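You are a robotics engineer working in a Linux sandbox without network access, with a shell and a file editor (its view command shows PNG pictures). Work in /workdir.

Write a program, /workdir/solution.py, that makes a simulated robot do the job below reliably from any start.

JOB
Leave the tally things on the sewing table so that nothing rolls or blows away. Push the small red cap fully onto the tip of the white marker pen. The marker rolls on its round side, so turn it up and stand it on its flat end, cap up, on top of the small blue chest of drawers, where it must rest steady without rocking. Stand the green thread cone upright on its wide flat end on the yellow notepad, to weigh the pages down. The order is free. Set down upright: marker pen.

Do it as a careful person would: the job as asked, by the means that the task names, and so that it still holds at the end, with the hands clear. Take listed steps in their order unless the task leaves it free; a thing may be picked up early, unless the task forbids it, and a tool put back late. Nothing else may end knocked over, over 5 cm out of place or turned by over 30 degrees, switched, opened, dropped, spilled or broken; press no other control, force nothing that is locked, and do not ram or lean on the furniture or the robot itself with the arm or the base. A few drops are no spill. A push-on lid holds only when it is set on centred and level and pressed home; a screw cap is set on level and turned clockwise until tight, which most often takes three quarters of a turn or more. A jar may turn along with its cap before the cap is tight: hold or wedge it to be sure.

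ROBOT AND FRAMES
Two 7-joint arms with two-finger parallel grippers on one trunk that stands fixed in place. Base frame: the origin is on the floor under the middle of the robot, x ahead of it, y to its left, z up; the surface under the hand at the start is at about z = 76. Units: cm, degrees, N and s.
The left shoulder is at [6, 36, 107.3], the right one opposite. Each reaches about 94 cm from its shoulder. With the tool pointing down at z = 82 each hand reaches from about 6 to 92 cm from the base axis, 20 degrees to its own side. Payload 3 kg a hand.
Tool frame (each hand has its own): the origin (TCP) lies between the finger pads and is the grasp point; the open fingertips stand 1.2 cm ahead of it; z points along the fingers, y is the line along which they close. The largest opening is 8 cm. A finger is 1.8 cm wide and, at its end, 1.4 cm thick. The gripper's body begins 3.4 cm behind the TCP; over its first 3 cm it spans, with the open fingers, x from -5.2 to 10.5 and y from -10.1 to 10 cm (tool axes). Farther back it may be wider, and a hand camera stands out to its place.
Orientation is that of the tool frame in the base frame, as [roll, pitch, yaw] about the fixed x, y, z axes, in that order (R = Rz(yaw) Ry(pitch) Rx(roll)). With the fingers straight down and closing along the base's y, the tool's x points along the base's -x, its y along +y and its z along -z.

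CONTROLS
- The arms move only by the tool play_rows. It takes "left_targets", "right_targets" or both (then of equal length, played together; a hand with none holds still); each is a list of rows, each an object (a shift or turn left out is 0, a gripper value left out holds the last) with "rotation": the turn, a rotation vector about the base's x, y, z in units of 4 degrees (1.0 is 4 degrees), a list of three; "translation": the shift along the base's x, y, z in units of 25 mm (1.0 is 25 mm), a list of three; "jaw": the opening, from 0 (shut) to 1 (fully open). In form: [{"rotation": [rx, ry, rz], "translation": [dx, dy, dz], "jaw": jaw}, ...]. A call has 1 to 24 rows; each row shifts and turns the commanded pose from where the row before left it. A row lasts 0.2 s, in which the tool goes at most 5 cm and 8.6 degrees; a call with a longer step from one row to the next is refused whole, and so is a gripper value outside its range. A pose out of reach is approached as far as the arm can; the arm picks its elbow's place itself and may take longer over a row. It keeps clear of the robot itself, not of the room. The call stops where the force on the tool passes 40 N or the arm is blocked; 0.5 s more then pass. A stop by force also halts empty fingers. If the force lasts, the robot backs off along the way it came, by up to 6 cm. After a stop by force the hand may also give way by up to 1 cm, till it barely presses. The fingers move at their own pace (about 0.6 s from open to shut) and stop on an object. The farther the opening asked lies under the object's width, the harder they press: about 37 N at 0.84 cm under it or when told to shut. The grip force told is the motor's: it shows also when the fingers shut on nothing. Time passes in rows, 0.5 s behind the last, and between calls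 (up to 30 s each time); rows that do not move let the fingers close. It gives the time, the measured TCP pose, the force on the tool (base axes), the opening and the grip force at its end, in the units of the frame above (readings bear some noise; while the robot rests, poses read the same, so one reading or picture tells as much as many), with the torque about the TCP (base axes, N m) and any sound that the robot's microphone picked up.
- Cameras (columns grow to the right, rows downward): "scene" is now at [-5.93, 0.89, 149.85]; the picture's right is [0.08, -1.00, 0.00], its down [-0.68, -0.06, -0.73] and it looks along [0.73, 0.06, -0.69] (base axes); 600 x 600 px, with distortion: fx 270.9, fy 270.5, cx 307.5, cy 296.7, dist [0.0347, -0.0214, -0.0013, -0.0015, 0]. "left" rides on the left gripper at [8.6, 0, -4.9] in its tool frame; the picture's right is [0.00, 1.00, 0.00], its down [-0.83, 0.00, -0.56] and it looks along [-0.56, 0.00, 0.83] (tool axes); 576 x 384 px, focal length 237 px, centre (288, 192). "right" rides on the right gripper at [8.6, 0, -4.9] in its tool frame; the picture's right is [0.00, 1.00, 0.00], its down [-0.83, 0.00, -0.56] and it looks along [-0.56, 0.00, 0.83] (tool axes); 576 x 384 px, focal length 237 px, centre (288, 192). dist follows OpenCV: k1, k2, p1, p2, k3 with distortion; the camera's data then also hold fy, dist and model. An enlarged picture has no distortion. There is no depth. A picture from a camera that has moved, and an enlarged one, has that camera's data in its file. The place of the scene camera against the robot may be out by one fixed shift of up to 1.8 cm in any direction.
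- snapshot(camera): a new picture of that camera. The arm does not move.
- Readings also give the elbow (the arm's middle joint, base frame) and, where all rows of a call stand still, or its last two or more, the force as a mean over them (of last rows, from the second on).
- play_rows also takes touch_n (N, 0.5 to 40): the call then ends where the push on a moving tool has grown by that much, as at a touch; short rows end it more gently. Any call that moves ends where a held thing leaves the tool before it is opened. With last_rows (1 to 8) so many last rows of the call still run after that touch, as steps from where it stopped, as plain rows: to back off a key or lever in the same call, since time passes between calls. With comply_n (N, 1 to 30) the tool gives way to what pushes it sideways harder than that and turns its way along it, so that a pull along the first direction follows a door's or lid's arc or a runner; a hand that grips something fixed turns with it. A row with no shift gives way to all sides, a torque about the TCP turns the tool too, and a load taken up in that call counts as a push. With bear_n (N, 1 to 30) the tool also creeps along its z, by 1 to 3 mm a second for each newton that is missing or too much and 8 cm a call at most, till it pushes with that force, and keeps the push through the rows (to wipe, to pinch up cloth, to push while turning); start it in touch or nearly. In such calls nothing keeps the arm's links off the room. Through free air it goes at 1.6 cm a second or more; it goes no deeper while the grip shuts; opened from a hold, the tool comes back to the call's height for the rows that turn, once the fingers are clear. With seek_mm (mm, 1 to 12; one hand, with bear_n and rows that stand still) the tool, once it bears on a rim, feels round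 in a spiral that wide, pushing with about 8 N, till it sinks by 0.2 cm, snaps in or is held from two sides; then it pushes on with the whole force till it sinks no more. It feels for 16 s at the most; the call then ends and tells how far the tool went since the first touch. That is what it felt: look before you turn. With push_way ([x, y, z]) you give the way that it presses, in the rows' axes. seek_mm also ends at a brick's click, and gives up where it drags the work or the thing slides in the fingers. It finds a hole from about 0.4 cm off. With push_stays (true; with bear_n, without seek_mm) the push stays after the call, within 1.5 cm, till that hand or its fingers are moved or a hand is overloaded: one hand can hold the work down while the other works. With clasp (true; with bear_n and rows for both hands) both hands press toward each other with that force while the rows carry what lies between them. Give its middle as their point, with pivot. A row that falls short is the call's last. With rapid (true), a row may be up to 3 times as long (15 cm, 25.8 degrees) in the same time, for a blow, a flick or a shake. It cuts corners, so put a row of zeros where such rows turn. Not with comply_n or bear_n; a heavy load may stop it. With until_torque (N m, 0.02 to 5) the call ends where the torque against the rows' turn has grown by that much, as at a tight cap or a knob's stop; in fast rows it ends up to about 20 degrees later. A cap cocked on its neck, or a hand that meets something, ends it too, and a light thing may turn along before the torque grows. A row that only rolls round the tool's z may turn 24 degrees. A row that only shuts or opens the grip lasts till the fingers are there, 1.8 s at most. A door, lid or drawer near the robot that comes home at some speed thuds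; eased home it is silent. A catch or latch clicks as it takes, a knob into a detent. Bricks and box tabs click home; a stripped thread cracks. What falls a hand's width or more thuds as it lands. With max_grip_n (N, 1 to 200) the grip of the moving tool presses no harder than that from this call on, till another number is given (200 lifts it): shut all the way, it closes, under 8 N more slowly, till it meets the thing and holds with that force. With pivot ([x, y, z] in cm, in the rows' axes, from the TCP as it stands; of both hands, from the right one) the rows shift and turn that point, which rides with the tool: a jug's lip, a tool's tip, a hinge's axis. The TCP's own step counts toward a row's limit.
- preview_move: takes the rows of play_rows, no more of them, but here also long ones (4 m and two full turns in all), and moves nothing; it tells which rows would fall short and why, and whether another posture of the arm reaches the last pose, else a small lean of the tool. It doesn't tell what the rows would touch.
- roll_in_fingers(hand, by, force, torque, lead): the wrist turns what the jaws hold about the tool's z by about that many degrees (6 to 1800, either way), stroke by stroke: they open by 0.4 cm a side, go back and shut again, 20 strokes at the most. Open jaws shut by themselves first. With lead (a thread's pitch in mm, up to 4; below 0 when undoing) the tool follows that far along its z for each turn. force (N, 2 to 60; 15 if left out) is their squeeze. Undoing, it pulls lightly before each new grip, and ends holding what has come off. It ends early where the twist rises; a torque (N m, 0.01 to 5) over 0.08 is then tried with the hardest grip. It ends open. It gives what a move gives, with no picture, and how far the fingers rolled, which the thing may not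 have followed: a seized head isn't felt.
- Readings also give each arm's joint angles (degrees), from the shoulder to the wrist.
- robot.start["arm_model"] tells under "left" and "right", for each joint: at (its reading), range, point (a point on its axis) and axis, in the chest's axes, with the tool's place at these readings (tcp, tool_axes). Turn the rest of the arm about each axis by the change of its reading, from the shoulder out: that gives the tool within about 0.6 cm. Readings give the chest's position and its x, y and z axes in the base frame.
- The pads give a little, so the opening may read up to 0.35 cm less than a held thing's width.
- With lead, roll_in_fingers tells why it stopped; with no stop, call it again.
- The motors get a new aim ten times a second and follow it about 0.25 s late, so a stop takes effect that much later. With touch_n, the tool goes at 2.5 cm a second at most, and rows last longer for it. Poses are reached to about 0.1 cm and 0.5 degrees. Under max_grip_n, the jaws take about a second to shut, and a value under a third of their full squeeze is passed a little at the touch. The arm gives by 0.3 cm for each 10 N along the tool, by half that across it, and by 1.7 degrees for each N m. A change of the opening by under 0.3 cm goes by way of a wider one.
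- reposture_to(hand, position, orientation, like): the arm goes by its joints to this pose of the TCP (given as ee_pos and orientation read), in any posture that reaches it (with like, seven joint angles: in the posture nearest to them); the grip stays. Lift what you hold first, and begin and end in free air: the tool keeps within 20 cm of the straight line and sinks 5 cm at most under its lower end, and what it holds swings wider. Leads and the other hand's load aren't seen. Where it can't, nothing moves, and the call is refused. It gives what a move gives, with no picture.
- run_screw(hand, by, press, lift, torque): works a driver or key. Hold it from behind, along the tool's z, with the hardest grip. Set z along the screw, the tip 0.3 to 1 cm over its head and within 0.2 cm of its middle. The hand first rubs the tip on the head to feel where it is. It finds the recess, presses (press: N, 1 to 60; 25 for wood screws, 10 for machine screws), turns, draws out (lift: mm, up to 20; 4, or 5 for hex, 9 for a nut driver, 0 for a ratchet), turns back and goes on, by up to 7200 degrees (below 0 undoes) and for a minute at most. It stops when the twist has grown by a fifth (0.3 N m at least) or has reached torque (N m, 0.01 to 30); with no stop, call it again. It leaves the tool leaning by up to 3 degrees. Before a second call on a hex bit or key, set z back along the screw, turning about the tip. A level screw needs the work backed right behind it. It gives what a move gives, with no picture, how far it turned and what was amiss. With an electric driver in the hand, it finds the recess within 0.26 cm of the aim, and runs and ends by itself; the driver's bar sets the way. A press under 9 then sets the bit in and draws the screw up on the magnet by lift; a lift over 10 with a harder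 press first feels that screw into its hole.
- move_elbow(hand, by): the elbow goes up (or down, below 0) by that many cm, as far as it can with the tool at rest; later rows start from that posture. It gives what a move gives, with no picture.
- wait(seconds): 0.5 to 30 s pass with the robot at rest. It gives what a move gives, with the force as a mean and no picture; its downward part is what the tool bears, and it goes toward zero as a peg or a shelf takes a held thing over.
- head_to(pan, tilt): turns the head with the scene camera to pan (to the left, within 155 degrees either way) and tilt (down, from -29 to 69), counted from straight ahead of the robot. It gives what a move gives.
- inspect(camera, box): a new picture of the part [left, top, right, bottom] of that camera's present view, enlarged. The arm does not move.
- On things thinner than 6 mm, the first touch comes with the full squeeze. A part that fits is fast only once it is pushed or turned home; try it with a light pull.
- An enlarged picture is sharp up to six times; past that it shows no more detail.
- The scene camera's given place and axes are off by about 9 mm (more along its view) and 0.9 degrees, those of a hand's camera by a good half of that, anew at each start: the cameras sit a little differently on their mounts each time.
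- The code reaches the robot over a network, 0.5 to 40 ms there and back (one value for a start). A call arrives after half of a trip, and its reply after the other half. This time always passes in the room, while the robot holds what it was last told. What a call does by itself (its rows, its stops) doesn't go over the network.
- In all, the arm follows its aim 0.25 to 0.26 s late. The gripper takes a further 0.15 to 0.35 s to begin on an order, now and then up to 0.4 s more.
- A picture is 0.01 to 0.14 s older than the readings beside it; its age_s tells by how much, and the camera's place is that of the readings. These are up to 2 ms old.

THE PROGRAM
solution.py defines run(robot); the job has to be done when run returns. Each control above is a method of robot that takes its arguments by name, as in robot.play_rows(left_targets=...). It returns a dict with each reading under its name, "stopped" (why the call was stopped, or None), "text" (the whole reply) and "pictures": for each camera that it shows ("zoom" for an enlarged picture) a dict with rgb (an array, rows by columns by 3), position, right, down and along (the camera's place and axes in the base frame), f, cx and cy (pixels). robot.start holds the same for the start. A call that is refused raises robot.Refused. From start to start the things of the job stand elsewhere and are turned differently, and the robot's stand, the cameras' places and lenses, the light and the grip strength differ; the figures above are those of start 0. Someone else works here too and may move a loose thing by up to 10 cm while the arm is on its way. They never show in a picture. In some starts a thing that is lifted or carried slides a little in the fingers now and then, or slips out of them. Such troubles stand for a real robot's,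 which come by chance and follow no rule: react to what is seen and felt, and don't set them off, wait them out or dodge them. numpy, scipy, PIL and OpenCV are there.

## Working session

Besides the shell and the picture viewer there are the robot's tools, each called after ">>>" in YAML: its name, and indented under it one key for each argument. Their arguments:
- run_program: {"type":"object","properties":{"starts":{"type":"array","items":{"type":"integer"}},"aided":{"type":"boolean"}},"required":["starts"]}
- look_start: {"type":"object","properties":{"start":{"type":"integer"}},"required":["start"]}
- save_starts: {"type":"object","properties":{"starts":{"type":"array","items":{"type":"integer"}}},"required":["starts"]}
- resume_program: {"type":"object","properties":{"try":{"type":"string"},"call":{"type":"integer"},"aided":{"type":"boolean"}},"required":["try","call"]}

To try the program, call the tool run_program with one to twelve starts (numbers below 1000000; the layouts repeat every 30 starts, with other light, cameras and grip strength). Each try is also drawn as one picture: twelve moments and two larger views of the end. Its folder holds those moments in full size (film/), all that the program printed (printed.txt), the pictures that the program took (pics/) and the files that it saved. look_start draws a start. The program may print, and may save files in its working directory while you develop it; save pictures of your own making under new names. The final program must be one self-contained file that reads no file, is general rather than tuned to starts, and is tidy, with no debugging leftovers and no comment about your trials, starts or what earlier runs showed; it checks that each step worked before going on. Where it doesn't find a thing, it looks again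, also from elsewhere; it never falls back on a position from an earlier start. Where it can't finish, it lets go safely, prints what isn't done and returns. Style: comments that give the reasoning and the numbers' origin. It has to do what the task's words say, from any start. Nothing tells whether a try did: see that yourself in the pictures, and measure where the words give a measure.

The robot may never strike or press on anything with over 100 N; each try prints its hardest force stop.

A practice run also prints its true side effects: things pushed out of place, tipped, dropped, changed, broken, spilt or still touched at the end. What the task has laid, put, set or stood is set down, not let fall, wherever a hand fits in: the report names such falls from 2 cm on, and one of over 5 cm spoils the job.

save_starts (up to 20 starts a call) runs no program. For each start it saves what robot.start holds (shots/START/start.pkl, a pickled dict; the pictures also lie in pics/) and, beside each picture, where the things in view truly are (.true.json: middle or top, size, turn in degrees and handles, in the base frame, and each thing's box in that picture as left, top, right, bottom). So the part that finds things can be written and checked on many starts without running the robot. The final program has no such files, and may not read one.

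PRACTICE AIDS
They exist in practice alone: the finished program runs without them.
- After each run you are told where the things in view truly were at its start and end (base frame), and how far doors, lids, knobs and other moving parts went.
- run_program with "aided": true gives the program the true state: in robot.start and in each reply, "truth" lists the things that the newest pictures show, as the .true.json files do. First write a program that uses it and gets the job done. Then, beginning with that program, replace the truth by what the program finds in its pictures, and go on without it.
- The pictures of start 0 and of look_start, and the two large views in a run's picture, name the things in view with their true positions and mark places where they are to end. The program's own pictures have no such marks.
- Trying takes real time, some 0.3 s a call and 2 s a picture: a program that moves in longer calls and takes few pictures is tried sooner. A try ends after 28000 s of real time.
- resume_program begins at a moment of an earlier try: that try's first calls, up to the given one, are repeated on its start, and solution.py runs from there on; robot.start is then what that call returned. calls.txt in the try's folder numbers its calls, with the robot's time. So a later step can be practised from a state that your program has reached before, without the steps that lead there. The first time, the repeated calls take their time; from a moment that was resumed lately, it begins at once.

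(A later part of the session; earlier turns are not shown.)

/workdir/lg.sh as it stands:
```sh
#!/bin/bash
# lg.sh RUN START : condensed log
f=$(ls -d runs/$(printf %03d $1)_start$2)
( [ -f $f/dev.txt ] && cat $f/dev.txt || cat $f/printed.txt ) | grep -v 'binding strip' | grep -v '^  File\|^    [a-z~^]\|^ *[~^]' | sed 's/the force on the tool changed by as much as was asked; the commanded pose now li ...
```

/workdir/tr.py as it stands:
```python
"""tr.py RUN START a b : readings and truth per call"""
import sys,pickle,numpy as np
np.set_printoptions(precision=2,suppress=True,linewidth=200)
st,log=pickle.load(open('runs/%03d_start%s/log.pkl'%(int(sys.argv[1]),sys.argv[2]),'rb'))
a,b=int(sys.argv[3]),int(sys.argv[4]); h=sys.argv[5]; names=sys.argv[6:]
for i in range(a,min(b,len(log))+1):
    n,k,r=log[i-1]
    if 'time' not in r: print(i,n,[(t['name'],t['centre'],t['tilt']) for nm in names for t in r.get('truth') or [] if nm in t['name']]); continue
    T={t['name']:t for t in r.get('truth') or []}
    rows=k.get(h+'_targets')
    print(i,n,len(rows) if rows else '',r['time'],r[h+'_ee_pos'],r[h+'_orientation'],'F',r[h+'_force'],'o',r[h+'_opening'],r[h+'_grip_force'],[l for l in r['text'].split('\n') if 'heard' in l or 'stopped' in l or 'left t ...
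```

>>> run_program:
  starts: [30,31,32,33,34,35,36,37,38,39,113,115]
  aided: true

```text
start 30: the program ran to its end; ended at 217 s after 128 calls; force stops 0; side effects: none; picture: runs/025_start30/film.png
truly, at the start (base frame, cm): marker pen middle [61.9, 25.9, 76.9], turned 124.0 degrees; small parts chest middle [79.3, 28.1, 82.1], turned -99.0 degrees; green thread cone middle [54.9, -26.2, 82.0], turned -90.0 degrees; tally pad middle [77.0, -28.2, 76.4], turned 179.0 degrees; red thread cone middle [73.5, -9.0, 89.0], turned 180.0 degrees; marker cap middle [58.0, 14.8, 78.3], turned 180.0 degrees; upper parts drawer middle [79.2, 27.3, 83.7], slid to 0.0 (shut 0.0, open 11.0); handwheel middle [88.3, 14.5, 96.2], turned to 0.0 degrees (shut 0.0, open 360.0)
truly, at the end (base frame, cm): marker pen middle [79.3, 28.4, 94.3], turned -47.0 degrees; small parts chest middle [79.3, 28.1, 82.1], turned -99.0 degrees; green thread cone middle [77.2, -27.0, 82.8], turned -133.0 degrees; tally pad middle [77.0, -28.2, 76.4], turned 179.0 degrees; marker cap middle [79.3, 28.3, 99.3], turned -171.0 degrees; red thread cone middle [73.5, -9.0, 89.0], turned 180.0 degrees; upper parts drawer middle [79.2, 27.3, 83.7], slid to 0.0 (shut 0.0, open 11.0)
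truly, parts that move: upper parts drawer slides from 0 (shut) to 110 (open) mm: 0 at the start, 0 to 0 on the way, 0 at the end; handwheel turns from 0 (shut) to 360 (open) degrees: 0 at the start, 0 to 0 on the way, 0 at the end; bobbin winder latch turns from -35 (shut) to 10 (open) degrees: -35 at the start, -35 to -35 on the way, -35 at the end; lower parts drawer slides from 0 (shut) to 110 (open) mm: 0 at the start, 0 to 0 on the way, -0 at the end; reverse lever turns from 0 (shut) to 25 (open) degrees: -0 at the start, -0 to -0 on the way, -0 at the end; stitch length dial turns from -105 (shut) to 105 (open) degrees: -15 at the start, -15 to -15 on the way, -15 at the end; power switch turns from -40 (shut) to 40 (open) degrees: 40 at the start, 40 to 40 on the way, 40 at the end
Setback: the green cone is no longer in the fingers.
Done.
#3 MOVED green thread cone [54.9, -26.2, 82.0] -90.0 -> [60.3, -30.9, 82.0] -93.0 tilt 0 t=13.5

start 31: the program ran to its end; ended at 201 s after 112 calls; force stops 0; side effects: none; picture: runs/025_start31/film.png
truly, at the start (base frame, cm): marker pen middle [61.9, 30.9, 76.9], turned 124.0 degrees; small parts chest middle [78.5, 12.6, 82.1], turned 126.0 degrees; green thread cone middle [55.0, -27.3, 82.0], turned -87.0 degrees; tally pad middle [81.7, -22.1, 76.4], turned -177.0 degrees; marker cap middle [58.0, 19.8, 78.3], turned 180.0 degrees; red thread cone middle [73.5, -4.0, 89.0], turned 180.0 degrees; handwheel middle [88.3, 19.5, 96.2], turned to 0.0 degrees (shut 0.0, open 360.0); upper parts drawer middle [78.1, 13.2, 83.7], slid to 0.0 (shut 0.0, open 11.0); lower parts drawer middle [78.1, 13.2, 77.9], slid to 0.0 (shut 0.0, open 11.0); stitch length dial middle [96.5, 25.6,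 92.8], turned to -15.0 degrees (shut -105.0, open 105.0)
truly, at the end (base frame, cm): marker pen middle [78.7, 12.8, 94.3], turned -93.0 degrees; small parts chest middle [78.5, 12.6, 82.1], turned 126.0 degrees; green thread cone middle [81.7, -21.4, 82.8], turned -148.0 degrees; tally pad middle [81.7, -22.1, 76.4], turned -177.0 degrees; marker cap middle [78.8, 12.7, 99.3], turned -126.0 degrees; red thread cone middle [73.5, -4.0, 89.0], turned 180.0 degrees; handwheel middle [88.3, 19.5, 96.2], turned to 0.0 degrees (shut 0.0, open 360.0); upper parts drawer middle [78.1, 13.2, 83.7], slid to 0.0 (shut 0.0, open 11.0); bobbin winder latch middle [93.3, 16.9, 102.0], turned to -35.0 degrees (shut -35.0, open 10.0); lower parts drawer middle [78.1, 13.2, 77.9], slid to 0.0 (shut 0.0, open 11.0)
truly, parts that move: handwheel turns from 0 (shut) to 360 (open) degrees: 0 at the start, 0 to 0 on the way, 0 at the end; upper parts drawer slides from 0 (shut) to 110 (open) mm: 0 at the start, 0 to 0 on the way, 0 at the end; lower parts drawer slides from 0 (shut) to 110 (open) mm: 0 at the start, 0 to 0 on the way, 0 at the end; stitch length dial turns from -105 (shut) to 105 (open) degrees: -15 at the start, -15 to -15 on the way, -15 at the end; reverse lever turns from 0 (shut) to 25 (open) degrees: -0 at the start, -0 to -0 on the way, -0 at the end; bobbin winder latch turns from -35 (shut) to 10 (open) degrees: -35 at the start, -35 to -35 on the way, -35 at the end; speed dial turns from -90 (shut) to 90 (open) degrees: 0 at the start, 0 to 0 on the way, 0 at the end
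Done.

start 32: the program ran to its end; ended at 254 s after 141 calls; force stops 0; side effects: none; picture: runs/025_start32/film.png
truly, at the start (base frame, cm): marker pen middle [66.9, 25.9, 76.9], turned 124.0 degrees; small parts chest middle [83.1, 5.2, 82.1], turned -179.0 degrees; green thread cone middle [62.7, -40.8, 82.0], turned -163.0 degrees; tally pad middle [94.3, -33.2, 76.4], turned -175.0 degrees; marker cap middle [63.0, 14.8, 78.3], turned 180.0 degrees; red thread cone middle [78.5, -9.0, 89.0], turned 180.0 degrees; upper parts drawer middle [82.4, 5.2, 83.7], slid to 0.0 (shut 0.0, open 11.0)
truly, at the end (base frame, cm): marker pen middle [82.8, 5.2, 94.3], turned -93.0 degrees; small parts chest middle [83.1, 5.2, 82.1], turned -179.0 degrees; green thread cone middle [94.2, -32.1, 82.8], turned 156.0 degrees; tally pad middle [94.3, -33.2, 76.4], turned -175.0 degrees; marker cap middle [82.7, 5.4, 99.3], turned 8.0 degrees; red thread cone middle [78.5, -9.0, 89.0], turned 180.0 degrees
truly, parts that move: upper parts drawer slides from 0 (shut) to 110 (open) mm: 0 at the start, 0 to 0 on the way, 0 at the end; lower parts drawer slides from 0 (shut) to 110 (open) mm: 0 at the start, 0 to 0 on the way, 0 at the end; handwheel turns from 0 (shut) to 360 (open) degrees: 0 at the start, 0 to 0 on the way, 0 at the end; reverse lever turns from 0 (shut) to 25 (open) degrees: -0 at the start, -0 to -0 on the way, -0 at the end; stitch length dial turns from -105 (shut) to 105 (open) degrees: -15 at the start, -15 to -15 on the way, -15 at the end; bobbin winder latch turns from -35 (shut) to 10 (open) degrees: -35 at the start, -35 to -35 on the way, -35 at the end; bobbin winder spindle turns from 0 (shut) to 360 (open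) degrees: 0 at the start, 0 to 0 on the way, 0 at the end
Setback: the cap is no longer in the fingers.
Done.
#3 MOVED green thread cone [62.7, -40.8, 82.0] -163.0 -> [68.9, -39.8, 82.0] -158.0 tilt 0 t=15.2
#74 SLIP cap by [0.23 0.05 1.17] z [66.7, 14.1, 79.7] tilt 4 open 1.66 F 33.1 t=145.6
#78 SLIP cap by [ 3.42 -2.17 13.97] z [68.8, 13.9, 76.9] tilt 90 open 0.0 F 25.2 t=150.1

start 33: the program ran to its end; ended at 200 s after 119 calls; force stops 0; side effects: none; picture: runs/025_start33/film.png
truly, at the start (base frame, cm): marker pen middle [61.8, 35.9, 76.9], turned 124.0 degrees; small parts chest middle [79.4, 24.6, 82.1], turned 81.0 degrees; green thread cone middle [59.2, -25.9, 82.0], turned 170.0 degrees; tally pad middle [78.5, -18.4, 76.4], turned 13.0 degrees; marker cap middle [58.0, 24.8, 78.3], turned -180.0 degrees; red thread cone middle [73.5, 1.0, 89.0], turned -180.0 degrees; upper parts drawer middle [79.5, 25.3, 83.7], slid to 0.0 (shut 0.0, open 11.0); handwheel middle [88.3, 24.5, 96.2], turned to 0.0 degrees (shut 0.0, open 360.0); bobbin winder latch middle [93.3, 21.9, 102.0], turned to -35.0 degrees (shut -35.0, open 10.0); lower parts drawer middle [79.5, 25.3, 77.9], slid to 0.0 (shut 0.0, open 11.0); stitch length dial middle [96.5, 30.7, 92.8], turned to -15.0 degrees (shut -105.0, open 105.0); reverse lever middle [96.2, 31.1, 86.8], turned to -0.0 degrees (shut 0.0, open 25.0)
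truly, at the end (base frame, cm): marker pen middle [79.5, 24.7, 94.3], turned -115.0 degrees; small parts chest middle [79.4, 24.6, 82.1], turned 81.0 degrees; green thread cone middle [79.1, -19.2, 82.8], turned 121.0 degrees; tally pad middle [78.5, -18.4, 76.4], turned 13.0 degrees; marker cap middle [79.6, 24.6, 99.3], turned -126.0 degrees; red thread cone middle [73.5, 1.0, 89.0], turned -180.0 degrees; handwheel middle [88.3, 24.5, 96.2], turned to 0.0 degrees (shut 0.0, open 360.0); upper parts drawer middle [79.5, 25.3, 83.7], slid to 0.0 (shut 0.0, open 11.0); bobbin winder latch middle [93.3, 21.9, 102.0], turned to -35.0 degrees (shut -35.0, open 10.0); lower parts drawer middle [79.5, 25.3, 77.9], slid to 0.0 (shut 0.0, open 11.0); bobbin winder spindle middle [96.5, 22.4, 101.4], turned to 0.0 degrees (shut 0.0, open 360.0); stitch length dial middle [96.5, 30.7, 92.8], turned to -15.0 degrees (shut -105.0, open 105.0); reverse lever middle [96.2, 31.1, 86.8], turned to -0.0 degrees (shut 0.0, open 25.0)
truly, parts that move: upper parts drawer slides from 0 (shut) to 110 (open) mm: 0 at the start, 0 to 0 on the way, 0 at the end; handwheel turns from 0 (shut) to 360 (open) degrees: 0 at the start, 0 to 0 on the way, 0 at the end; bobbin winder latch turns from -35 (shut) to 10 (open) degrees: -35 at the start, -35 to -35 on the way, -35 at the end; lower parts drawer slides from 0 (shut) to 110 (open) mm: 0 at the start, 0 to 0 on the way, 0 at the end; stitch length dial turns from -105 (shut) to 105 (open) degrees: -15 at the start, -15 to -15 on the way, -15 at the end; reverse lever turns from 0 (shut) to 25 (open) degrees: -0 at the start, -0 to -0 on the way, -0 at the end; power switch turns from -40 (shut) to 40 (open) degrees: 40 at the start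, 40 to 40 on the way, 40 at the end; needle lamp switch turns from -40 (shut) to 40 (open) degrees: -40 at the start, -40 to -40 on the way, -40 at the end
Done.

start 34: the program ran to its end; ended at 205 s after 114 calls; force stops 0; side effects: none; picture: runs/025_start34/film.png
truly, at the start (base frame, cm): marker pen middle [61.9, 30.9, 76.9], turned 124.0 degrees; small parts chest middle [81.9, 20.8, 82.1], turned -96.0 degrees; green thread cone middle [56.0, -16.7, 82.0], turned 17.0 degrees; tally pad middle [75.3, -28.9, 76.4], turned 5.0 degrees; marker cap middle [58.0, 19.8, 78.3], turned 180.0 degrees; red thread cone middle [73.5, -4.0, 89.0], turned 180.0 degrees; handwheel middle [88.3, 19.5, 96.2], turned to 0.0 degrees (shut 0.0, open 360.0); upper parts drawer middle [81.8, 20.0, 83.7], slid to 0.0 (shut 0.0, open 11.0); bobbin winder latch middle [93.3, 16.9, 102.0], turned to -35.0 degrees (shut -35.0, open 10.0); lower parts drawer middle [81.8, 20.0, 77.9], slid to 0.0 (shut 0.0, open 11.0); stitch length dial middle [96.5, 25.6, 92.8], turned to -15.0 degrees (shut -105.0, open 105.0); reverse lever middle [96.3, 26.0, 86.8], turned to -0.0 degrees (shut 0.0, open 25.0)
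truly, at the end (base frame, cm): marker pen middle [81.6, 21.0, 94.3], turned 120.0 degrees; small parts chest middle [81.9, 20.8, 82.1], turned -96.0 degrees; green thread cone middle [74.9, -30.1, 82.8], turned -28.0 degrees; tally pad middle [75.3, -28.9, 76.4], turned 5.0 degrees; marker cap middle [81.5, 20.9, 99.3], turned 111.0 degrees; handwheel middle [88.3, 19.5, 96.2], turned to 0.0 degrees (shut 0.0, open 360.0); upper parts drawer middle [81.8, 20.0, 83.7], slid to 0.0 (shut 0.0, open 11.0); bobbin winder latch middle [93.3, 16.9, 102.0], turned to -35.0 degrees (shut -35.0, open 10.0); bobbin winder spindle middle [96.5, 17.4, 101.4], turned to 0.0 degrees (shut 0.0, open 360.0); red thread cone middle [73.5, -4.0, 89.0], turned 180.0 degrees; lower parts drawer middle [81.8, 20.0, 77.9], slid to 0.0 (shut 0.0, open 11.0); stitch length dial middle [96.5, 25.6, 92.8], turned to -15.0 degrees (shut -105.0, open 105.0); reverse lever middle [96.3, 26.0, 86.8], turned to -0.0 degrees (shut 0.0, open 25.0)
truly, parts that move: handwheel turns from 0 (shut) to 360 (open) degrees: 0 at the start, 0 to 0 on the way, 0 at the end; upper parts drawer slides from 0 (shut) to 110 (open) mm: 0 at the start, 0 to 0 on the way, 0 at the end; bobbin winder latch turns from -35 (shut) to 10 (open) degrees: -35 at the start, -35 to -35 on the way, -35 at the end; lower parts drawer slides from 0 (shut) to 110 (open) mm: 0 at the start, 0 to 0 on the way, 0 at the end; stitch length dial turns from -105 (shut) to 105 (open) degrees: -15 at the start, -15 to -15 on the way, -15 at the end; reverse lever turns from 0 (shut) to 25 (open) degrees: -0 at the start, -0 to -0 on the way, -0 at the end; power switch turns from -40 (shut) to 40 (open) degrees: 40 at the start,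 40 to 40 on the way, 40 at the end; bobbin winder spindle turns from 0 (shut) to 360 (open) degrees: 0 at the start, 0 to 0 on the way, 0 at the end
Done.

start 35: the program ran to its end; ended at 209 s after 126 calls; force stops 0; side effects: none; picture: runs/025_start35/film.png
truly, at the start (base frame, cm): marker pen middle [61.9, 25.9, 76.9], turned 124.0 degrees; small parts chest middle [70.5, 8.1, 82.1], turned -1.0 degrees; green thread cone middle [60.0, -22.6, 82.0], turned -90.0 degrees; tally pad middle [85.7, -32.7, 76.4], turned 71.0 degrees; red thread cone middle [73.5, -9.0, 89.0], turned 180.0 degrees; marker cap middle [58.0, 14.8, 78.3], turned 180.0 degrees; handwheel middle [88.3, 14.5, 96.2], turned to 0.0 degrees (shut 0.0, open 360.0); bobbin winder latch middle [93.3, 11.9, 102.0], turned to -35.0 degrees (shut -35.0, open 10.0)
truly, at the end (base frame, cm): marker pen middle [70.5, 7.8, 94.3], turned -57.0 degrees; small parts chest middle [70.5, 8.1, 82.1], turned -1.0 degrees; green thread cone middle [86.9, -33.6, 82.8], turned -150.0 degrees; tally pad middle [85.7, -32.7, 76.4], turned 71.0 degrees; marker cap middle [70.4, 7.7, 99.3], turned 156.0 degrees; red thread cone middle [73.5, -9.0, 89.0], turned 180.0 degrees; handwheel middle [88.3, 14.5, 96.2], turned to 0.0 degrees (shut 0.0, open 360.0); bobbin winder latch middle [93.3, 11.9, 102.0], turned to -35.0 degrees (shut -35.0, open 10.0)
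truly, parts that move: handwheel turns from 0 (shut) to 360 (open) degrees: 0 at the start, 0 to 0 on the way, 0 at the end; bobbin winder latch turns from -35 (shut) to 10 (open) degrees: -35 at the start, -35 to -35 on the way, -35 at the end; lower parts drawer slides from 0 (shut) to 110 (open) mm: 0 at the start, 0 to 0 on the way, 0 at the end; reverse lever turns from 0 (shut) to 25 (open) degrees: -0 at the start, -0 to -0 on the way, -0 at the end; stitch length dial turns from -105 (shut) to 105 (open) degrees: -15 at the start, -15 to -15 on the way, -15 at the end; power switch turns from -40 (shut) to 40 (open) degrees: 40 at the start, 40 to 40 on the way, 40 at the end; upper parts drawer slides from 0 (shut) to 110 (open) mm: 0 at the start, 0 to 0 on the way, 0 at the end
Setback: the marker pen has been moved.
Done.
#35 MOVED marker pen [61.9, 25.9, 76.9] 124.0 -> [66.0, 25.6, 76.9] 65.0 tilt 90 t=64.6
#37 MOVED marker pen [66.0, 25.6, 76.9] 65.0 -> [68.5, 26.3, 76.9] -121.0 tilt 90 t=66.2

start 36: the program ran to its end; ended at 204 s after 111 calls; force stops 0; side effects: none; picture: runs/025_start36/film.png
truly, at the start (base frame, cm): marker pen middle [66.9, 25.9, 76.9], turned 124.0 degrees; small parts chest middle [82.9, 10.3, 82.1], turned 5.0 degrees; green thread cone middle [62.8, -33.6, 82.0], turned -168.0 degrees; tally pad middle [86.7, -31.6, 76.4], turned 180.0 degrees; marker cap middle [63.0, 14.8, 78.3], turned 180.0 degrees; red thread cone middle [78.5, -9.0, 89.0], turned 180.0 degrees; handwheel middle [93.3, 14.5, 96.2], turned to 0.0 degrees (shut 0.0, open 360.0)
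truly, at the end (base frame, cm): marker pen middle [82.8, 10.3, 94.3], turned -95.0 degrees; small parts chest middle [82.9, 10.3, 82.1], turned 5.0 degrees; green thread cone middle [86.2, -30.5, 82.8], turned 148.0 degrees; tally pad middle [86.7, -31.6, 76.4], turned 180.0 degrees; marker cap middle [82.9, 10.2, 99.3], turned -129.0 degrees; red thread cone middle [78.5, -9.0, 89.0], turned 180.0 degrees; handwheel middle [93.3, 14.5, 96.2], turned to 0.0 degrees (shut 0.0, open 360.0)
truly, parts that move: handwheel turns from 0 (shut) to 360 (open) degrees: 0 at the start, 0 to 0 on the way, 0 at the end; reverse lever turns from 0 (shut) to 25 (open) degrees: -0 at the start, -0 to -0 on the way, -0 at the end; stitch length dial turns from -105 (shut) to 105 (open) degrees: -15 at the start, -15 to -15 on the way, -15 at the end; bobbin winder latch turns from -35 (shut) to 10 (open) degrees: -35 at the start, -35 to -35 on the way, -35 at the end; power switch turns from -40 (shut) to 40 (open) degrees: 40 at the start, 40 to 40 on the way, 40 at the end; speed dial turns from -90 (shut) to 90 (open) degrees: 0 at the start, 0 to 0 on the way, 0 at the end; needle lamp switch turns from -40 (shut) to 40 (open) degrees: -40 at the start, -40 to -40 on the way, -40 at the end
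Done.

start 37: the program ran to its end; ended at 197 s after 115 calls; force stops 0; side effects: none; picture: runs/025_start37/film.png
truly, at the start (base frame, cm): marker pen middle [61.8, 25.9, 76.9], turned 124.0 degrees; small parts chest middle [80.4, 26.8, 82.1], turned -19.0 degrees; green thread cone middle [55.3, -21.8, 82.0], turned -85.0 degrees; tally pad middle [77.4, -36.1, 76.4], turned 98.0 degrees; red thread cone middle [73.5, -9.0, 89.0], turned -180.0 degrees; marker cap middle [58.0, 14.8, 78.3], turned -180.0 degrees; handwheel middle [88.3, 14.5, 96.2], turned to 0.0 degrees (shut 0.0, open 360.0)
truly, at the end (base frame, cm): marker pen middle [81.2, 26.8, 94.3], turned -10.0 degrees; small parts chest middle [80.4, 26.8, 82.1], turned -19.0 degrees; green thread cone middle [78.2, -36.1, 82.8], turned -131.0 degrees; tally pad middle [77.4, -36.1, 76.4], turned 98.0 degrees; red thread cone middle [73.5, -9.0, 89.0], turned -180.0 degrees; marker cap middle [81.3, 26.9, 99.3], turned -66.0 degrees; handwheel middle [88.3, 14.5, 96.2], turned to 0.0 degrees (shut 0.0, open 360.0)
truly, parts that move: handwheel turns from 0 (shut) to 360 (open) degrees: 0 at the start, 0 to 0 on the way, 0 at the end; lower parts drawer slides from 0 (shut) to 110 (open) mm: 0 at the start, 0 to 0 on the way, 0 at the end; reverse lever turns from 0 (shut) to 25 (open) degrees: -0 at the start, -0 to -0 on the way, -0 at the end; stitch length dial turns from -105 (shut) to 105 (open) degrees: -15 at the start, -15 to -15 on the way, -15 at the end; power switch turns from -40 (shut) to 40 (open) degrees: 40 at the start, 40 to 40 on the way, 40 at the end; upper parts drawer slides from 0 (shut) to 110 (open) mm: 0 at the start, 0 to 0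 on the way, 0 at the end
Done.

start 38: the program ran to its end; ended at 281 s after 195 calls; force stops 0; side effects: cone green tipped; picture: runs/025_start38/film.png
truly, at the start (base frame, cm): marker pen middle [61.9, 30.9, 76.9], turned 124.0 degrees; small parts chest middle [75.6, 13.1, 82.1], turned -67.0 degrees; green thread cone middle [58.7, -22.5, 82.0], turned 165.0 degrees; tally pad middle [78.3, -21.9, 76.4], turned 174.0 degrees; red thread cone middle [73.5, -4.0, 89.0], turned 180.0 degrees; handwheel middle [88.3, 19.5, 96.2], turned to 0.0 degrees (shut 0.0, open 360.0); upper parts drawer middle [75.9, 12.4, 83.7], slid to 0.0 (shut 0.0, open 11.0); bobbin winder latch middle [93.3, 16.9, 102.0], turned to -35.0 degrees (shut -35.0, open 10.0); marker cap middle [58.0, 19.8, 78.3], turned 180.0 degrees; bobbin winder spindle middle [96.5, 17.4, 101.4], turned to 0.0 degrees (shut 0.0, open 360.0); lower parts drawer middle [75.9, 12.4, 77.9], slid to 0.0 (shut 0.0, open 11.0); stitch length dial middle [96.5, 25.6, 92.8], turned to -15.0 degrees (shut -105.0, open 105.0); reverse lever middle [96.3, 26.0, 86.8], turned to -0.0 degrees (shut 0.0, open 25.0)
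truly, at the end (base frame, cm): marker pen middle [75.8, 13.2, 94.3], turned -127.0 degrees; small parts chest middle [75.6, 13.1, 82.1], turned -67.0 degrees; green thread cone middle [83.7, -19.1, 79.4], turned 100.0 degrees; tally pad middle [78.3, -21.9, 76.4], turned 174.0 degrees; marker cap middle [75.8, 13.0, 99.3], turned -167.0 degrees; red thread cone middle [73.5, -4.0, 89.0], turned 180.0 degrees; handwheel middle [88.3, 19.5, 96.2], turned to 0.0 degrees (shut 0.0, open 360.0); speed dial middle [93.9, 23.5, 103.7], turned to 0.0 degrees (shut -90.0, open 90.0); bobbin winder latch middle [93.3, 16.9, 102.0], turned to -35.0 degrees (shut -35.0, open 10.0); upper parts drawer middle [75.9, 12.4, 83.7], slid to 0.0 (shut 0.0, open 11.0); bobbin winder spindle middle [96.5, 17.4, 101.4], turned to 0.0 degrees (shut 0.0, open 360.0); stitch length dial middle [96.5, 25.6, 92.8], turned to -15.0 degrees (shut -105.0, open 105.0); lower parts drawer middle [75.9, 12.4, 77.9], slid to 0.0 (shut 0.0, open 11.0); reverse lever middle [96.3, 26.0, 86.8], turned to -0.0 degrees (shut 0.0, open 25.0)
truly, parts that move: handwheel turns from 0 (shut) to 360 (open) degrees: 0 at the start, 0 to 0 on the way, 0 at the end; upper parts drawer slides from 0 (shut) to 110 (open) mm: 0 at the start, 0 to 0 on the way, 0 at the end; bobbin winder latch turns from -35 (shut) to 10 (open) degrees: -35 at the start, -35 to -35 on the way, -35 at the end; bobbin winder spindle turns from 0 (shut) to 360 (open) degrees: 0 at the start, 0 to 0 on the way, 0 at the end; lower parts drawer slides from 0 (shut) to 110 (open) mm: 0 at the start, 0 to 0 on the way, 0 at the end; stitch length dial turns from -105 (shut) to 105 (open) degrees: -15 at the start, -15 to -15 on the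 way, -15 at the end; reverse lever turns from 0 (shut) to 25 (open) degrees: -0 at the start, -0 to -0 on the way, -0 at the end; speed dial turns from -90 (shut) to 90 (open) degrees: 0 at the start, 0 to 0 on the way, 0 at the end
Setback: the green cone is no longer in the fingers.
Setback: no hand can take the green cone where it has to go.
Not done: the cone does not stand on the notepad.
#19 SLIP green cone by [-2.34 -0.43  2.93] z [76.7, -20.6, 83.4] tilt 19 open 1.28 F 35.5 t=36.9
#21 SLIP green cone by [-0.34  0.33  0.61] z [77.4, -20.4, 83.4] tilt 24 open 0.0 F 25.6 t=38.9
#22 MOVED green thread cone [77.4, -20.4, 83.4] 123.0 -> [83.7, -19.1, 79.4] 100.0 tilt 95 t=41.2

start 39: the program ran to its end; ended at 338 s after 201 calls; force stops 0; side effects: none; picture: runs/025_start39/film.png
truly, at the start (base frame, cm): marker pen middle [66.9, 30.9, 76.9], turned 124.0 degrees; small parts chest middle [85.0, 15.0, 82.1], turned -16.0 degrees; green thread cone middle [63.2, -25.9, 82.0], turned 117.0 degrees; tally pad middle [84.0, -24.2, 76.4], turned 16.0 degrees; handwheel middle [93.3, 19.5, 96.2], turned to 0.0 degrees (shut 0.0, open 360.0); marker cap middle [63.0, 19.8, 78.3], turned 180.0 degrees; red thread cone middle [78.5, -4.0, 89.0], turned 180.0 degrees; stitch length dial middle [101.5, 25.6, 92.8], turned to -15.0 degrees (shut -105.0, open 105.0); reverse lever middle [101.3, 26.0, 86.8], turned to -0.0 degrees (shut 0.0, open 25.0)
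truly, at the end (base frame, cm): marker pen middle [85.0, 14.6, 94.3], turned -138.0 degrees; small parts chest middle [85.0, 15.0, 82.1], turned -16.0 degrees; green thread cone middle [84.3, -25.2, 82.8], turned 87.0 degrees; tally pad middle [84.0, -24.2, 76.4], turned 16.0 degrees; marker cap middle [84.9, 14.6, 99.3], turned 75.0 degrees; handwheel middle [93.3, 19.5, 96.2], turned to 0.0 degrees (shut 0.0, open 360.0); speed dial middle [98.9, 23.5, 103.7], turned to 0.0 degrees (shut -90.0, open 90.0); bobbin winder latch middle [98.3, 16.8, 102.0], turned to -35.0 degrees (shut -35.0, open 10.0); red thread cone middle [78.5, -4.0, 89.0], turned 180.0 degrees; bobbin winder spindle middle [101.5, 17.4, 101.4], turned to 0.0 degrees (shut 0.0, open 360.0); stitch length dial middle [101.5, 25.6, 92.8], turned to -15.0 degrees (shut -105.0, open 105.0); reverse lever middle [101.3, 26.0, 86.8], turned to -0.0 degrees (shut 0.0, open 25.0)
truly, parts that move: handwheel turns from 0 (shut) to 360 (open) degrees: 0 at the start, 0 to 0 on the way, 0 at the end; stitch length dial turns from -105 (shut) to 105 (open) degrees: -15 at the start, -15 to -15 on the way, -15 at the end; reverse lever turns from 0 (shut) to 25 (open) degrees: -0 at the start, -0 to -0 on the way, -0 at the end; power switch turns from -40 (shut) to 40 (open) degrees: 40 at the start, 40 to 40 on the way, 40 at the end; upper parts drawer slides from 0 (shut) to 110 (open) mm: 0 at the start, 0 to 0 on the way, 0 at the end; lower parts drawer slides from 0 (shut) to 110 (open) mm: 0 at the start, 0 to 0 on the way, 0 at the end; speed dial turns from -90 (shut) to 90 (open) degrees: 0 at the start, 0 to 0 on the way, 0 at the end; bobbin winder latch turns from -35 (shut) to 10 (open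) degrees: -35 at the start, -35 to -35 on the way, -35 at the end
Setback: the marker pen is out of sight, and a search needs empty hands.
Done.
#7 MOVED green thread cone [63.2, -25.9, 82.0] 117.0 -> [65.4, -30.5, 82.0] 117.0 tilt 0 t=19.1

start 113: the program ran to its end; ended at 202 s after 112 calls; force stops 0; side effects: none; picture: runs/025_start113/film.png
truly, at the start (base frame, cm): marker pen middle [66.9, 25.9, 76.9], turned 124.0 degrees; small parts chest middle [82.0, 7.5, 82.1], turned -53.0 degrees; green thread cone middle [64.0, -31.4, 82.0], turned 22.0 degrees; tally pad middle [85.9, -34.0, 76.4], turned 87.0 degrees; marker cap middle [63.0, 14.8, 78.3], turned 180.0 degrees; handwheel middle [93.3, 14.5, 96.2], turned to 0.0 degrees (shut 0.0, open 360.0); red thread cone middle [78.5, -9.0, 89.0], turned 180.0 degrees; speed dial middle [98.9, 18.5, 103.7], turned to 0.0 degrees (shut -90.0, open 90.0); bobbin winder latch middle [98.3, 11.8, 102.0], turned to -35.0 degrees (shut -35.0, open 10.0); stitch length dial middle [101.5, 20.6, 92.8], turned to -15.0 degrees (shut -105.0, open 105.0); reverse lever middle [101.3, 21.0, 86.8], turned to -0.0 degrees (shut 0.0, open 25.0)
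truly, at the end (base frame, cm): marker pen middle [82.3, 7.3, 94.3], turned -82.0 degrees; small parts chest middle [82.0, 7.5, 82.1], turned -53.0 degrees; green thread cone middle [87.0, -34.6, 82.8], turned -37.0 degrees; tally pad middle [85.9, -34.0, 76.4], turned 87.0 degrees; marker cap middle [82.4, 7.2, 99.3], turned -126.0 degrees; handwheel middle [93.3, 14.5, 96.2], turned to 0.0 degrees (shut 0.0, open 360.0); red thread cone middle [78.5, -9.0, 89.0], turned 180.0 degrees; bobbin winder latch middle [98.3, 11.8, 102.0], turned to -35.0 degrees (shut -35.0, open 10.0); stitch length dial middle [101.5, 20.6, 92.8], turned to -15.0 degrees (shut -105.0, open 105.0); reverse lever middle [101.3, 21.0, 86.8], turned to -0.0 degrees (shut 0.0, open 25.0)
truly, parts that move: handwheel turns from 0 (shut) to 360 (open) degrees: 0 at the start, 0 to 0 on the way, 0 at the end; speed dial turns from -90 (shut) to 90 (open) degrees: 0 at the start, 0 to 0 on the way, 0 at the end; bobbin winder latch turns from -35 (shut) to 10 (open) degrees: -35 at the start, -35 to -35 on the way, -35 at the end; stitch length dial turns from -105 (shut) to 105 (open) degrees: -15 at the start, -15 to -15 on the way, -15 at the end; reverse lever turns from 0 (shut) to 25 (open) degrees: -0 at the start, -0 to -0 on the way, -0 at the end; lower parts drawer slides from 0 (shut) to 110 (open) mm: 0 at the start, 0 to 0 on the way, 0 at the end; power switch turns from -40 (shut) to 40 (open) degrees: 40 at the start, 40 to 40 on the way, 40 at the end
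Done.
#53 SLIP marker pen by [-1.81  0.08  0.52] z [71.9, 26.3, 82.1] tilt 1 open 1.63 F 44.3 t=90.3

start 115: the program ran to its end; ended at 246 s after 130 calls; force stops 0; side effects: none; picture: runs/025_start115/film.png
truly, at the start (base frame, cm): marker pen middle [66.9, 30.9, 76.9], turned 124.0 degrees; small parts chest middle [85.1, 29.2, 82.1], turned -170.0 degrees; green thread cone middle [62.2, -28.8, 82.0], turned -103.0 degrees; tally pad middle [83.0, -26.0, 76.4], turned -90.0 degrees; marker cap middle [63.0, 19.8, 78.3], turned 180.0 degrees; red thread cone middle [78.5, -4.0, 89.0], turned 180.0 degrees; upper parts drawer middle [84.4, 29.0, 83.7], slid to 0.0 (shut 0.0, open 11.0)
truly, at the end (base frame, cm): marker pen middle [87.8, 30.3, 94.3], turned 174.0 degrees; small parts chest middle [85.1, 29.2, 82.1], turned -170.0 degrees; green thread cone middle [82.0, -26.3, 82.8], turned -164.0 degrees; tally pad middle [83.0, -26.0, 76.4], turned -90.0 degrees; red thread cone middle [78.5, -4.0, 89.0], turned 180.0 degrees; marker cap middle [87.6, 30.3, 99.3], turned 100.0 degrees
truly, parts that move: upper parts drawer slides from 0 (shut) to 110 (open) mm: 0 at the start, 0 to 0 on the way, 0 at the end; lower parts drawer slides from 0 (shut) to 110 (open) mm: 0 at the start, 0 to 0 on the way, 0 at the end; handwheel turns from 0 (shut) to 360 (open) degrees: 0 at the start, 0 to 0 on the way, 0 at the end; reverse lever turns from 0 (shut) to 25 (open) degrees: -0 at the start, -0 to -0 on the way, -0 at the end; bobbin winder latch turns from -35 (shut) to 10 (open) degrees: -35 at the start, -35 to -35 on the way, -35 at the end; bobbin winder spindle turns from 0 (shut) to 360 (open) degrees: 0 at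 the start, 0 to 0 on the way, 0 at the end; stitch length dial turns from -105 (shut) to 105 (open) degrees: -15 at the start, -15 to -15 on the way, -15 at the end; power switch turns from -40 (shut) to 40 (open) degrees: 40 at the start, 40 to 40 on the way, 40 at the end
Setback: the cap is no longer in the fingers.
Done.
#72 SLIP cap by [-7.84  0.05  8.23] z [63.1, 26.5, 78.3] tilt 0 open 0.0 F 31.8 t=140.4
```

```bash
cd /workdir && ./lg.sh 25 38 190 | sed -n 1,48p; python3 tr.py 25 38 15 24 right green | cut -c1-230
```

```text
#3 look 4.7s left chest [0.13 0.09] | cap [0.2 0.04 0.05] | marke [0.01 0.01]L
#3 look 0.9s right chest [0.13 0.09] | cap [0.2 0.04 0.05] | marke [0.01 0.01]L | green [0.07 0.07] | notep [0.27 0.97]
 #3 plan 2.4s right green cone [(-45, 45), (-30, 45), (-60, 45), (-60, 60), (-45, 60), (-75, 45)]
 #4 travel 0.2s right #0 [ 62.27 -25.93 91. -45. 0. 45. ] q [-1 34 1 95 30 86 34] t=15.5
 #5 look 0.6s right chest [0.13 0.09] | cap [0.2 0.04 0.05] | marke [0.01 0.01]L | green [0.07 0.07] | notep [0.27 0.97]
 #6 focus 0.4s green cone True [-0.03 -0.04] tilt 0.0/0 at [58.7, -22.5, 82.0]
 #6 plan 2.6s right green cone [(-45, 45), (-60, 45), (-60, 60), (-30, 45), (-75, 60), (-75, 45)]
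 #7 travel 0.0s right #0 [ 62.17 -26.04 90.15 -45. 0. 45. ] q [-1 35 1 95 30 86 33] t=20.3
 #8 focus 0.4s green cone True [ 0.07 -0.] tilt 0.0/0 at [58.7, -22.5, 82.0]
 #10 focus 0.4s green cone True [-0.06 0.05] tilt 0.0/0 at [58.7, -22.5, 82.0]
 #14 check_hold 0.8s green cone along 9.36 off [-0.11 0.1 -0.11] ang 45.0 0.3 clipy 0.75 open 5.03 [ 0.02 0.07 -0.06] tilt 0.3/1 at [58.8, -22.4, 85.8]
#14 take 7.9s 
 #19 SLIP green cone by [-2.34 -0.43 2.93] z [76.7, -20.6, 83.4] tilt 19 open 1.28 F 35.5 t=36.9
>> Setback: the green cone is no longer in the fingers.
 #21 SLIP green cone by [-0.34 0.33 0.61] z [77.4, -20.4, 83.4] tilt 24 open 0.0 F 25.6 t=38.9
 #21 STOP stopped in row 2 (right hand): TOUCH []
 #22 MOVED green thread cone [77.4, -20.4, 83.4] 123.0 -> [83.7, -19.1, 79.4] 100.0 tilt 95 t=41.2
 #24 look 0.5s right chest [0.13 0.09] | cap [0.2 0.04 0.05] | marke [0.01 0.01]L | notep [0.27 0.97] | green [0.8 0.06 0.24]L
 #24 give_up_load 0.6s 
#24 recover 0.6s 
 #24 plan 0.2s right green cone []
 #24 plan 0.1s left green cone []
 #25 travel 0.3s right #0 [ 72.77 -22.87 103. 25. -0.] q [ 9 25 3 90 -2 65 -13] t=49.1
 #26 look 0.8s right chest [0.13 0.09] | cap [0.2 0.04 0.05] | marke [0.01 0.01]L | notep [0.27 0.97]
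 #26 peer 1.1s 
 #28 travel 0.0s right #0 [ 76.53 -21.54 103. 25. 0.] q [ 9 33 3 77 -2 70 -12] t=51.3
 #29 look 0.7s right chest [0.13 0.09] | cap [0.2 0.04 0.05] | marke [0.01 0.01]L | notep [0.27 0.97]
 #29 peer 0.8s 
 #30 travel 0.1s left #0 [ 64.6 21.75 103. 0. 0. 15. ] q [ 9 20 4 95 2 80 13] t=53.5
 #31 look 0.3s left chest [0.13 0.09] | cap [0.2 0.04 0.05] | marke [0.01 0.01]L | notep [0.27 0.97]
 #31 peer 0.4s 
 #32 travel 0.1s right #0 [ 64.6 -24.25 103. 0. 0. 15. ] q [10 20 0 96 3 79 10] t=56.0
 #33 look 0.8s right chest [0.13 0.09] | cap [0.2 0.04 0.05] | marke [0.01 0.01]L | notep [0.27 0.97]
 #33 peer 1.0s 
 #34 travel 0.1s left #0 [ 74.99 21.75 103. 0. 0.] q [ 9 30 3 82 -2 68 12] t=58.2
 #35 look 0.8s left chest [0.13 0.09] | cap [0.2 0.04 0.05] | marke [0.01 0.01]L | notep [0.27 0.97] | green [0.29 0.34 0.24]L
 #35 peer 0.9s 
 #35 plan 0.2s right green cone []
 #35 plan 0.2s left green cone []
>> Setback: no hand can take the green cone where it has to go.
#35 recover 0.0s 
 #35 plan 0.2s right green cone []
 #35 plan 0.2s left green cone []
 #36 travel 0.1s right #0 [ 72.49 -23.44 103. 25. 0.] q [ 8 24 3 91 -1 65 -13] t=61.7
 #37 look 0.7s right chest [0.13 0.09] | cap [0.2 0.04 0.05] | marke [0.01 0.01]L | notep [0.27 0.97]
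 #37 peer 0.8s 
 #39 travel 0.1s right #0 [ 76.51 -21.56 103. 25. 0.] q [ 9 34 3 77 -2 70 -12] t=63.9
 #40 look 0.9s right chest [0.13 0.09] | cap [0.2 0.04 0.05] | marke [0.01 0.01]L | notep [0.27 0.97]
15 play_rows 3 32.0 [62.31, -21.95, 89.18] [180.0, -45.4, 126.7] F [-0.5, -0.2, -1.4] o 5.03 35.9 [] [('green thread cone', [62.4, -22.1, 85.9], 1)]
16 play_rows 3 33.1 [66.15, -21.8, 89.46] [179.6, -44.8, 118.3] F [-0.7, -0.1, -0.8] o 5.03 35.7 [] [('green thread cone', [66.3, -22.0, 86.2], 0)]
17 play_rows 3 34.2 [69.77, -21.5, 89.75] [-180.0, -45.2, 109.6] F [-0.4, -0.9, -1.6] o 5.03 35.7 [] [('green thread cone', [69.9, -21.7, 86.5], 1)]
18 play_rows 3 35.3 [73.53, -21.02, 90.1] [179.8, -44.9, 101.3] F [0.8, 0.5, -1.5] o 5.03 35.8 [] [('green thread cone', [73.6, -21.2, 86.8], 0)]
19 play_rows 3 36.9 [77.09, -20.85, 90.43] [179.7, -45.3, 93.3] F [-1.3, 0.5, 2.7] o 1.28 35.5 [] [('green thread cone', [76.7, -20.6, 83.4], 19)]
20 play_rows 3 38.0 [77.09, -20.85, 90.43] [179.7, -45.3, 93.2] F [-1.1, 0.1, 3.1] o 1.27 35.7 [] [('green thread cone', [76.7, -20.6, 83.4], 19)]
21 play_rows 15 38.9 [77.37, -20.88, 91.1] [178.7, -45.4, 93.9] F [0.6, 0.4, 11.9] o 0.0 25.6 ["stopped in row 2 (right hand): the force on the tool changed by as much as was asked; the commanded pose now lies on the row's line, a
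22 play_rows 3 41.2 [77.37, -20.88, 91.09] [178.5, -45.3, 94.0] F [-0.3, 0.2, 0.9] o 7.97 0.0 [] [('green thread cone', [83.7, -19.1, 79.4], 95)]
23 play_rows 8 43.3 [77.2, -20.78, 94.5] [179.4, -44.9, 93.4] F [0.8, 0.5, -0.3] o 7.97 0.1 [] [('green thread cone', [83.7, -19.1, 79.4], 95)]
24 snapshot [('green thread cone', [83.7, -19.1, 79.4], 95)]
```

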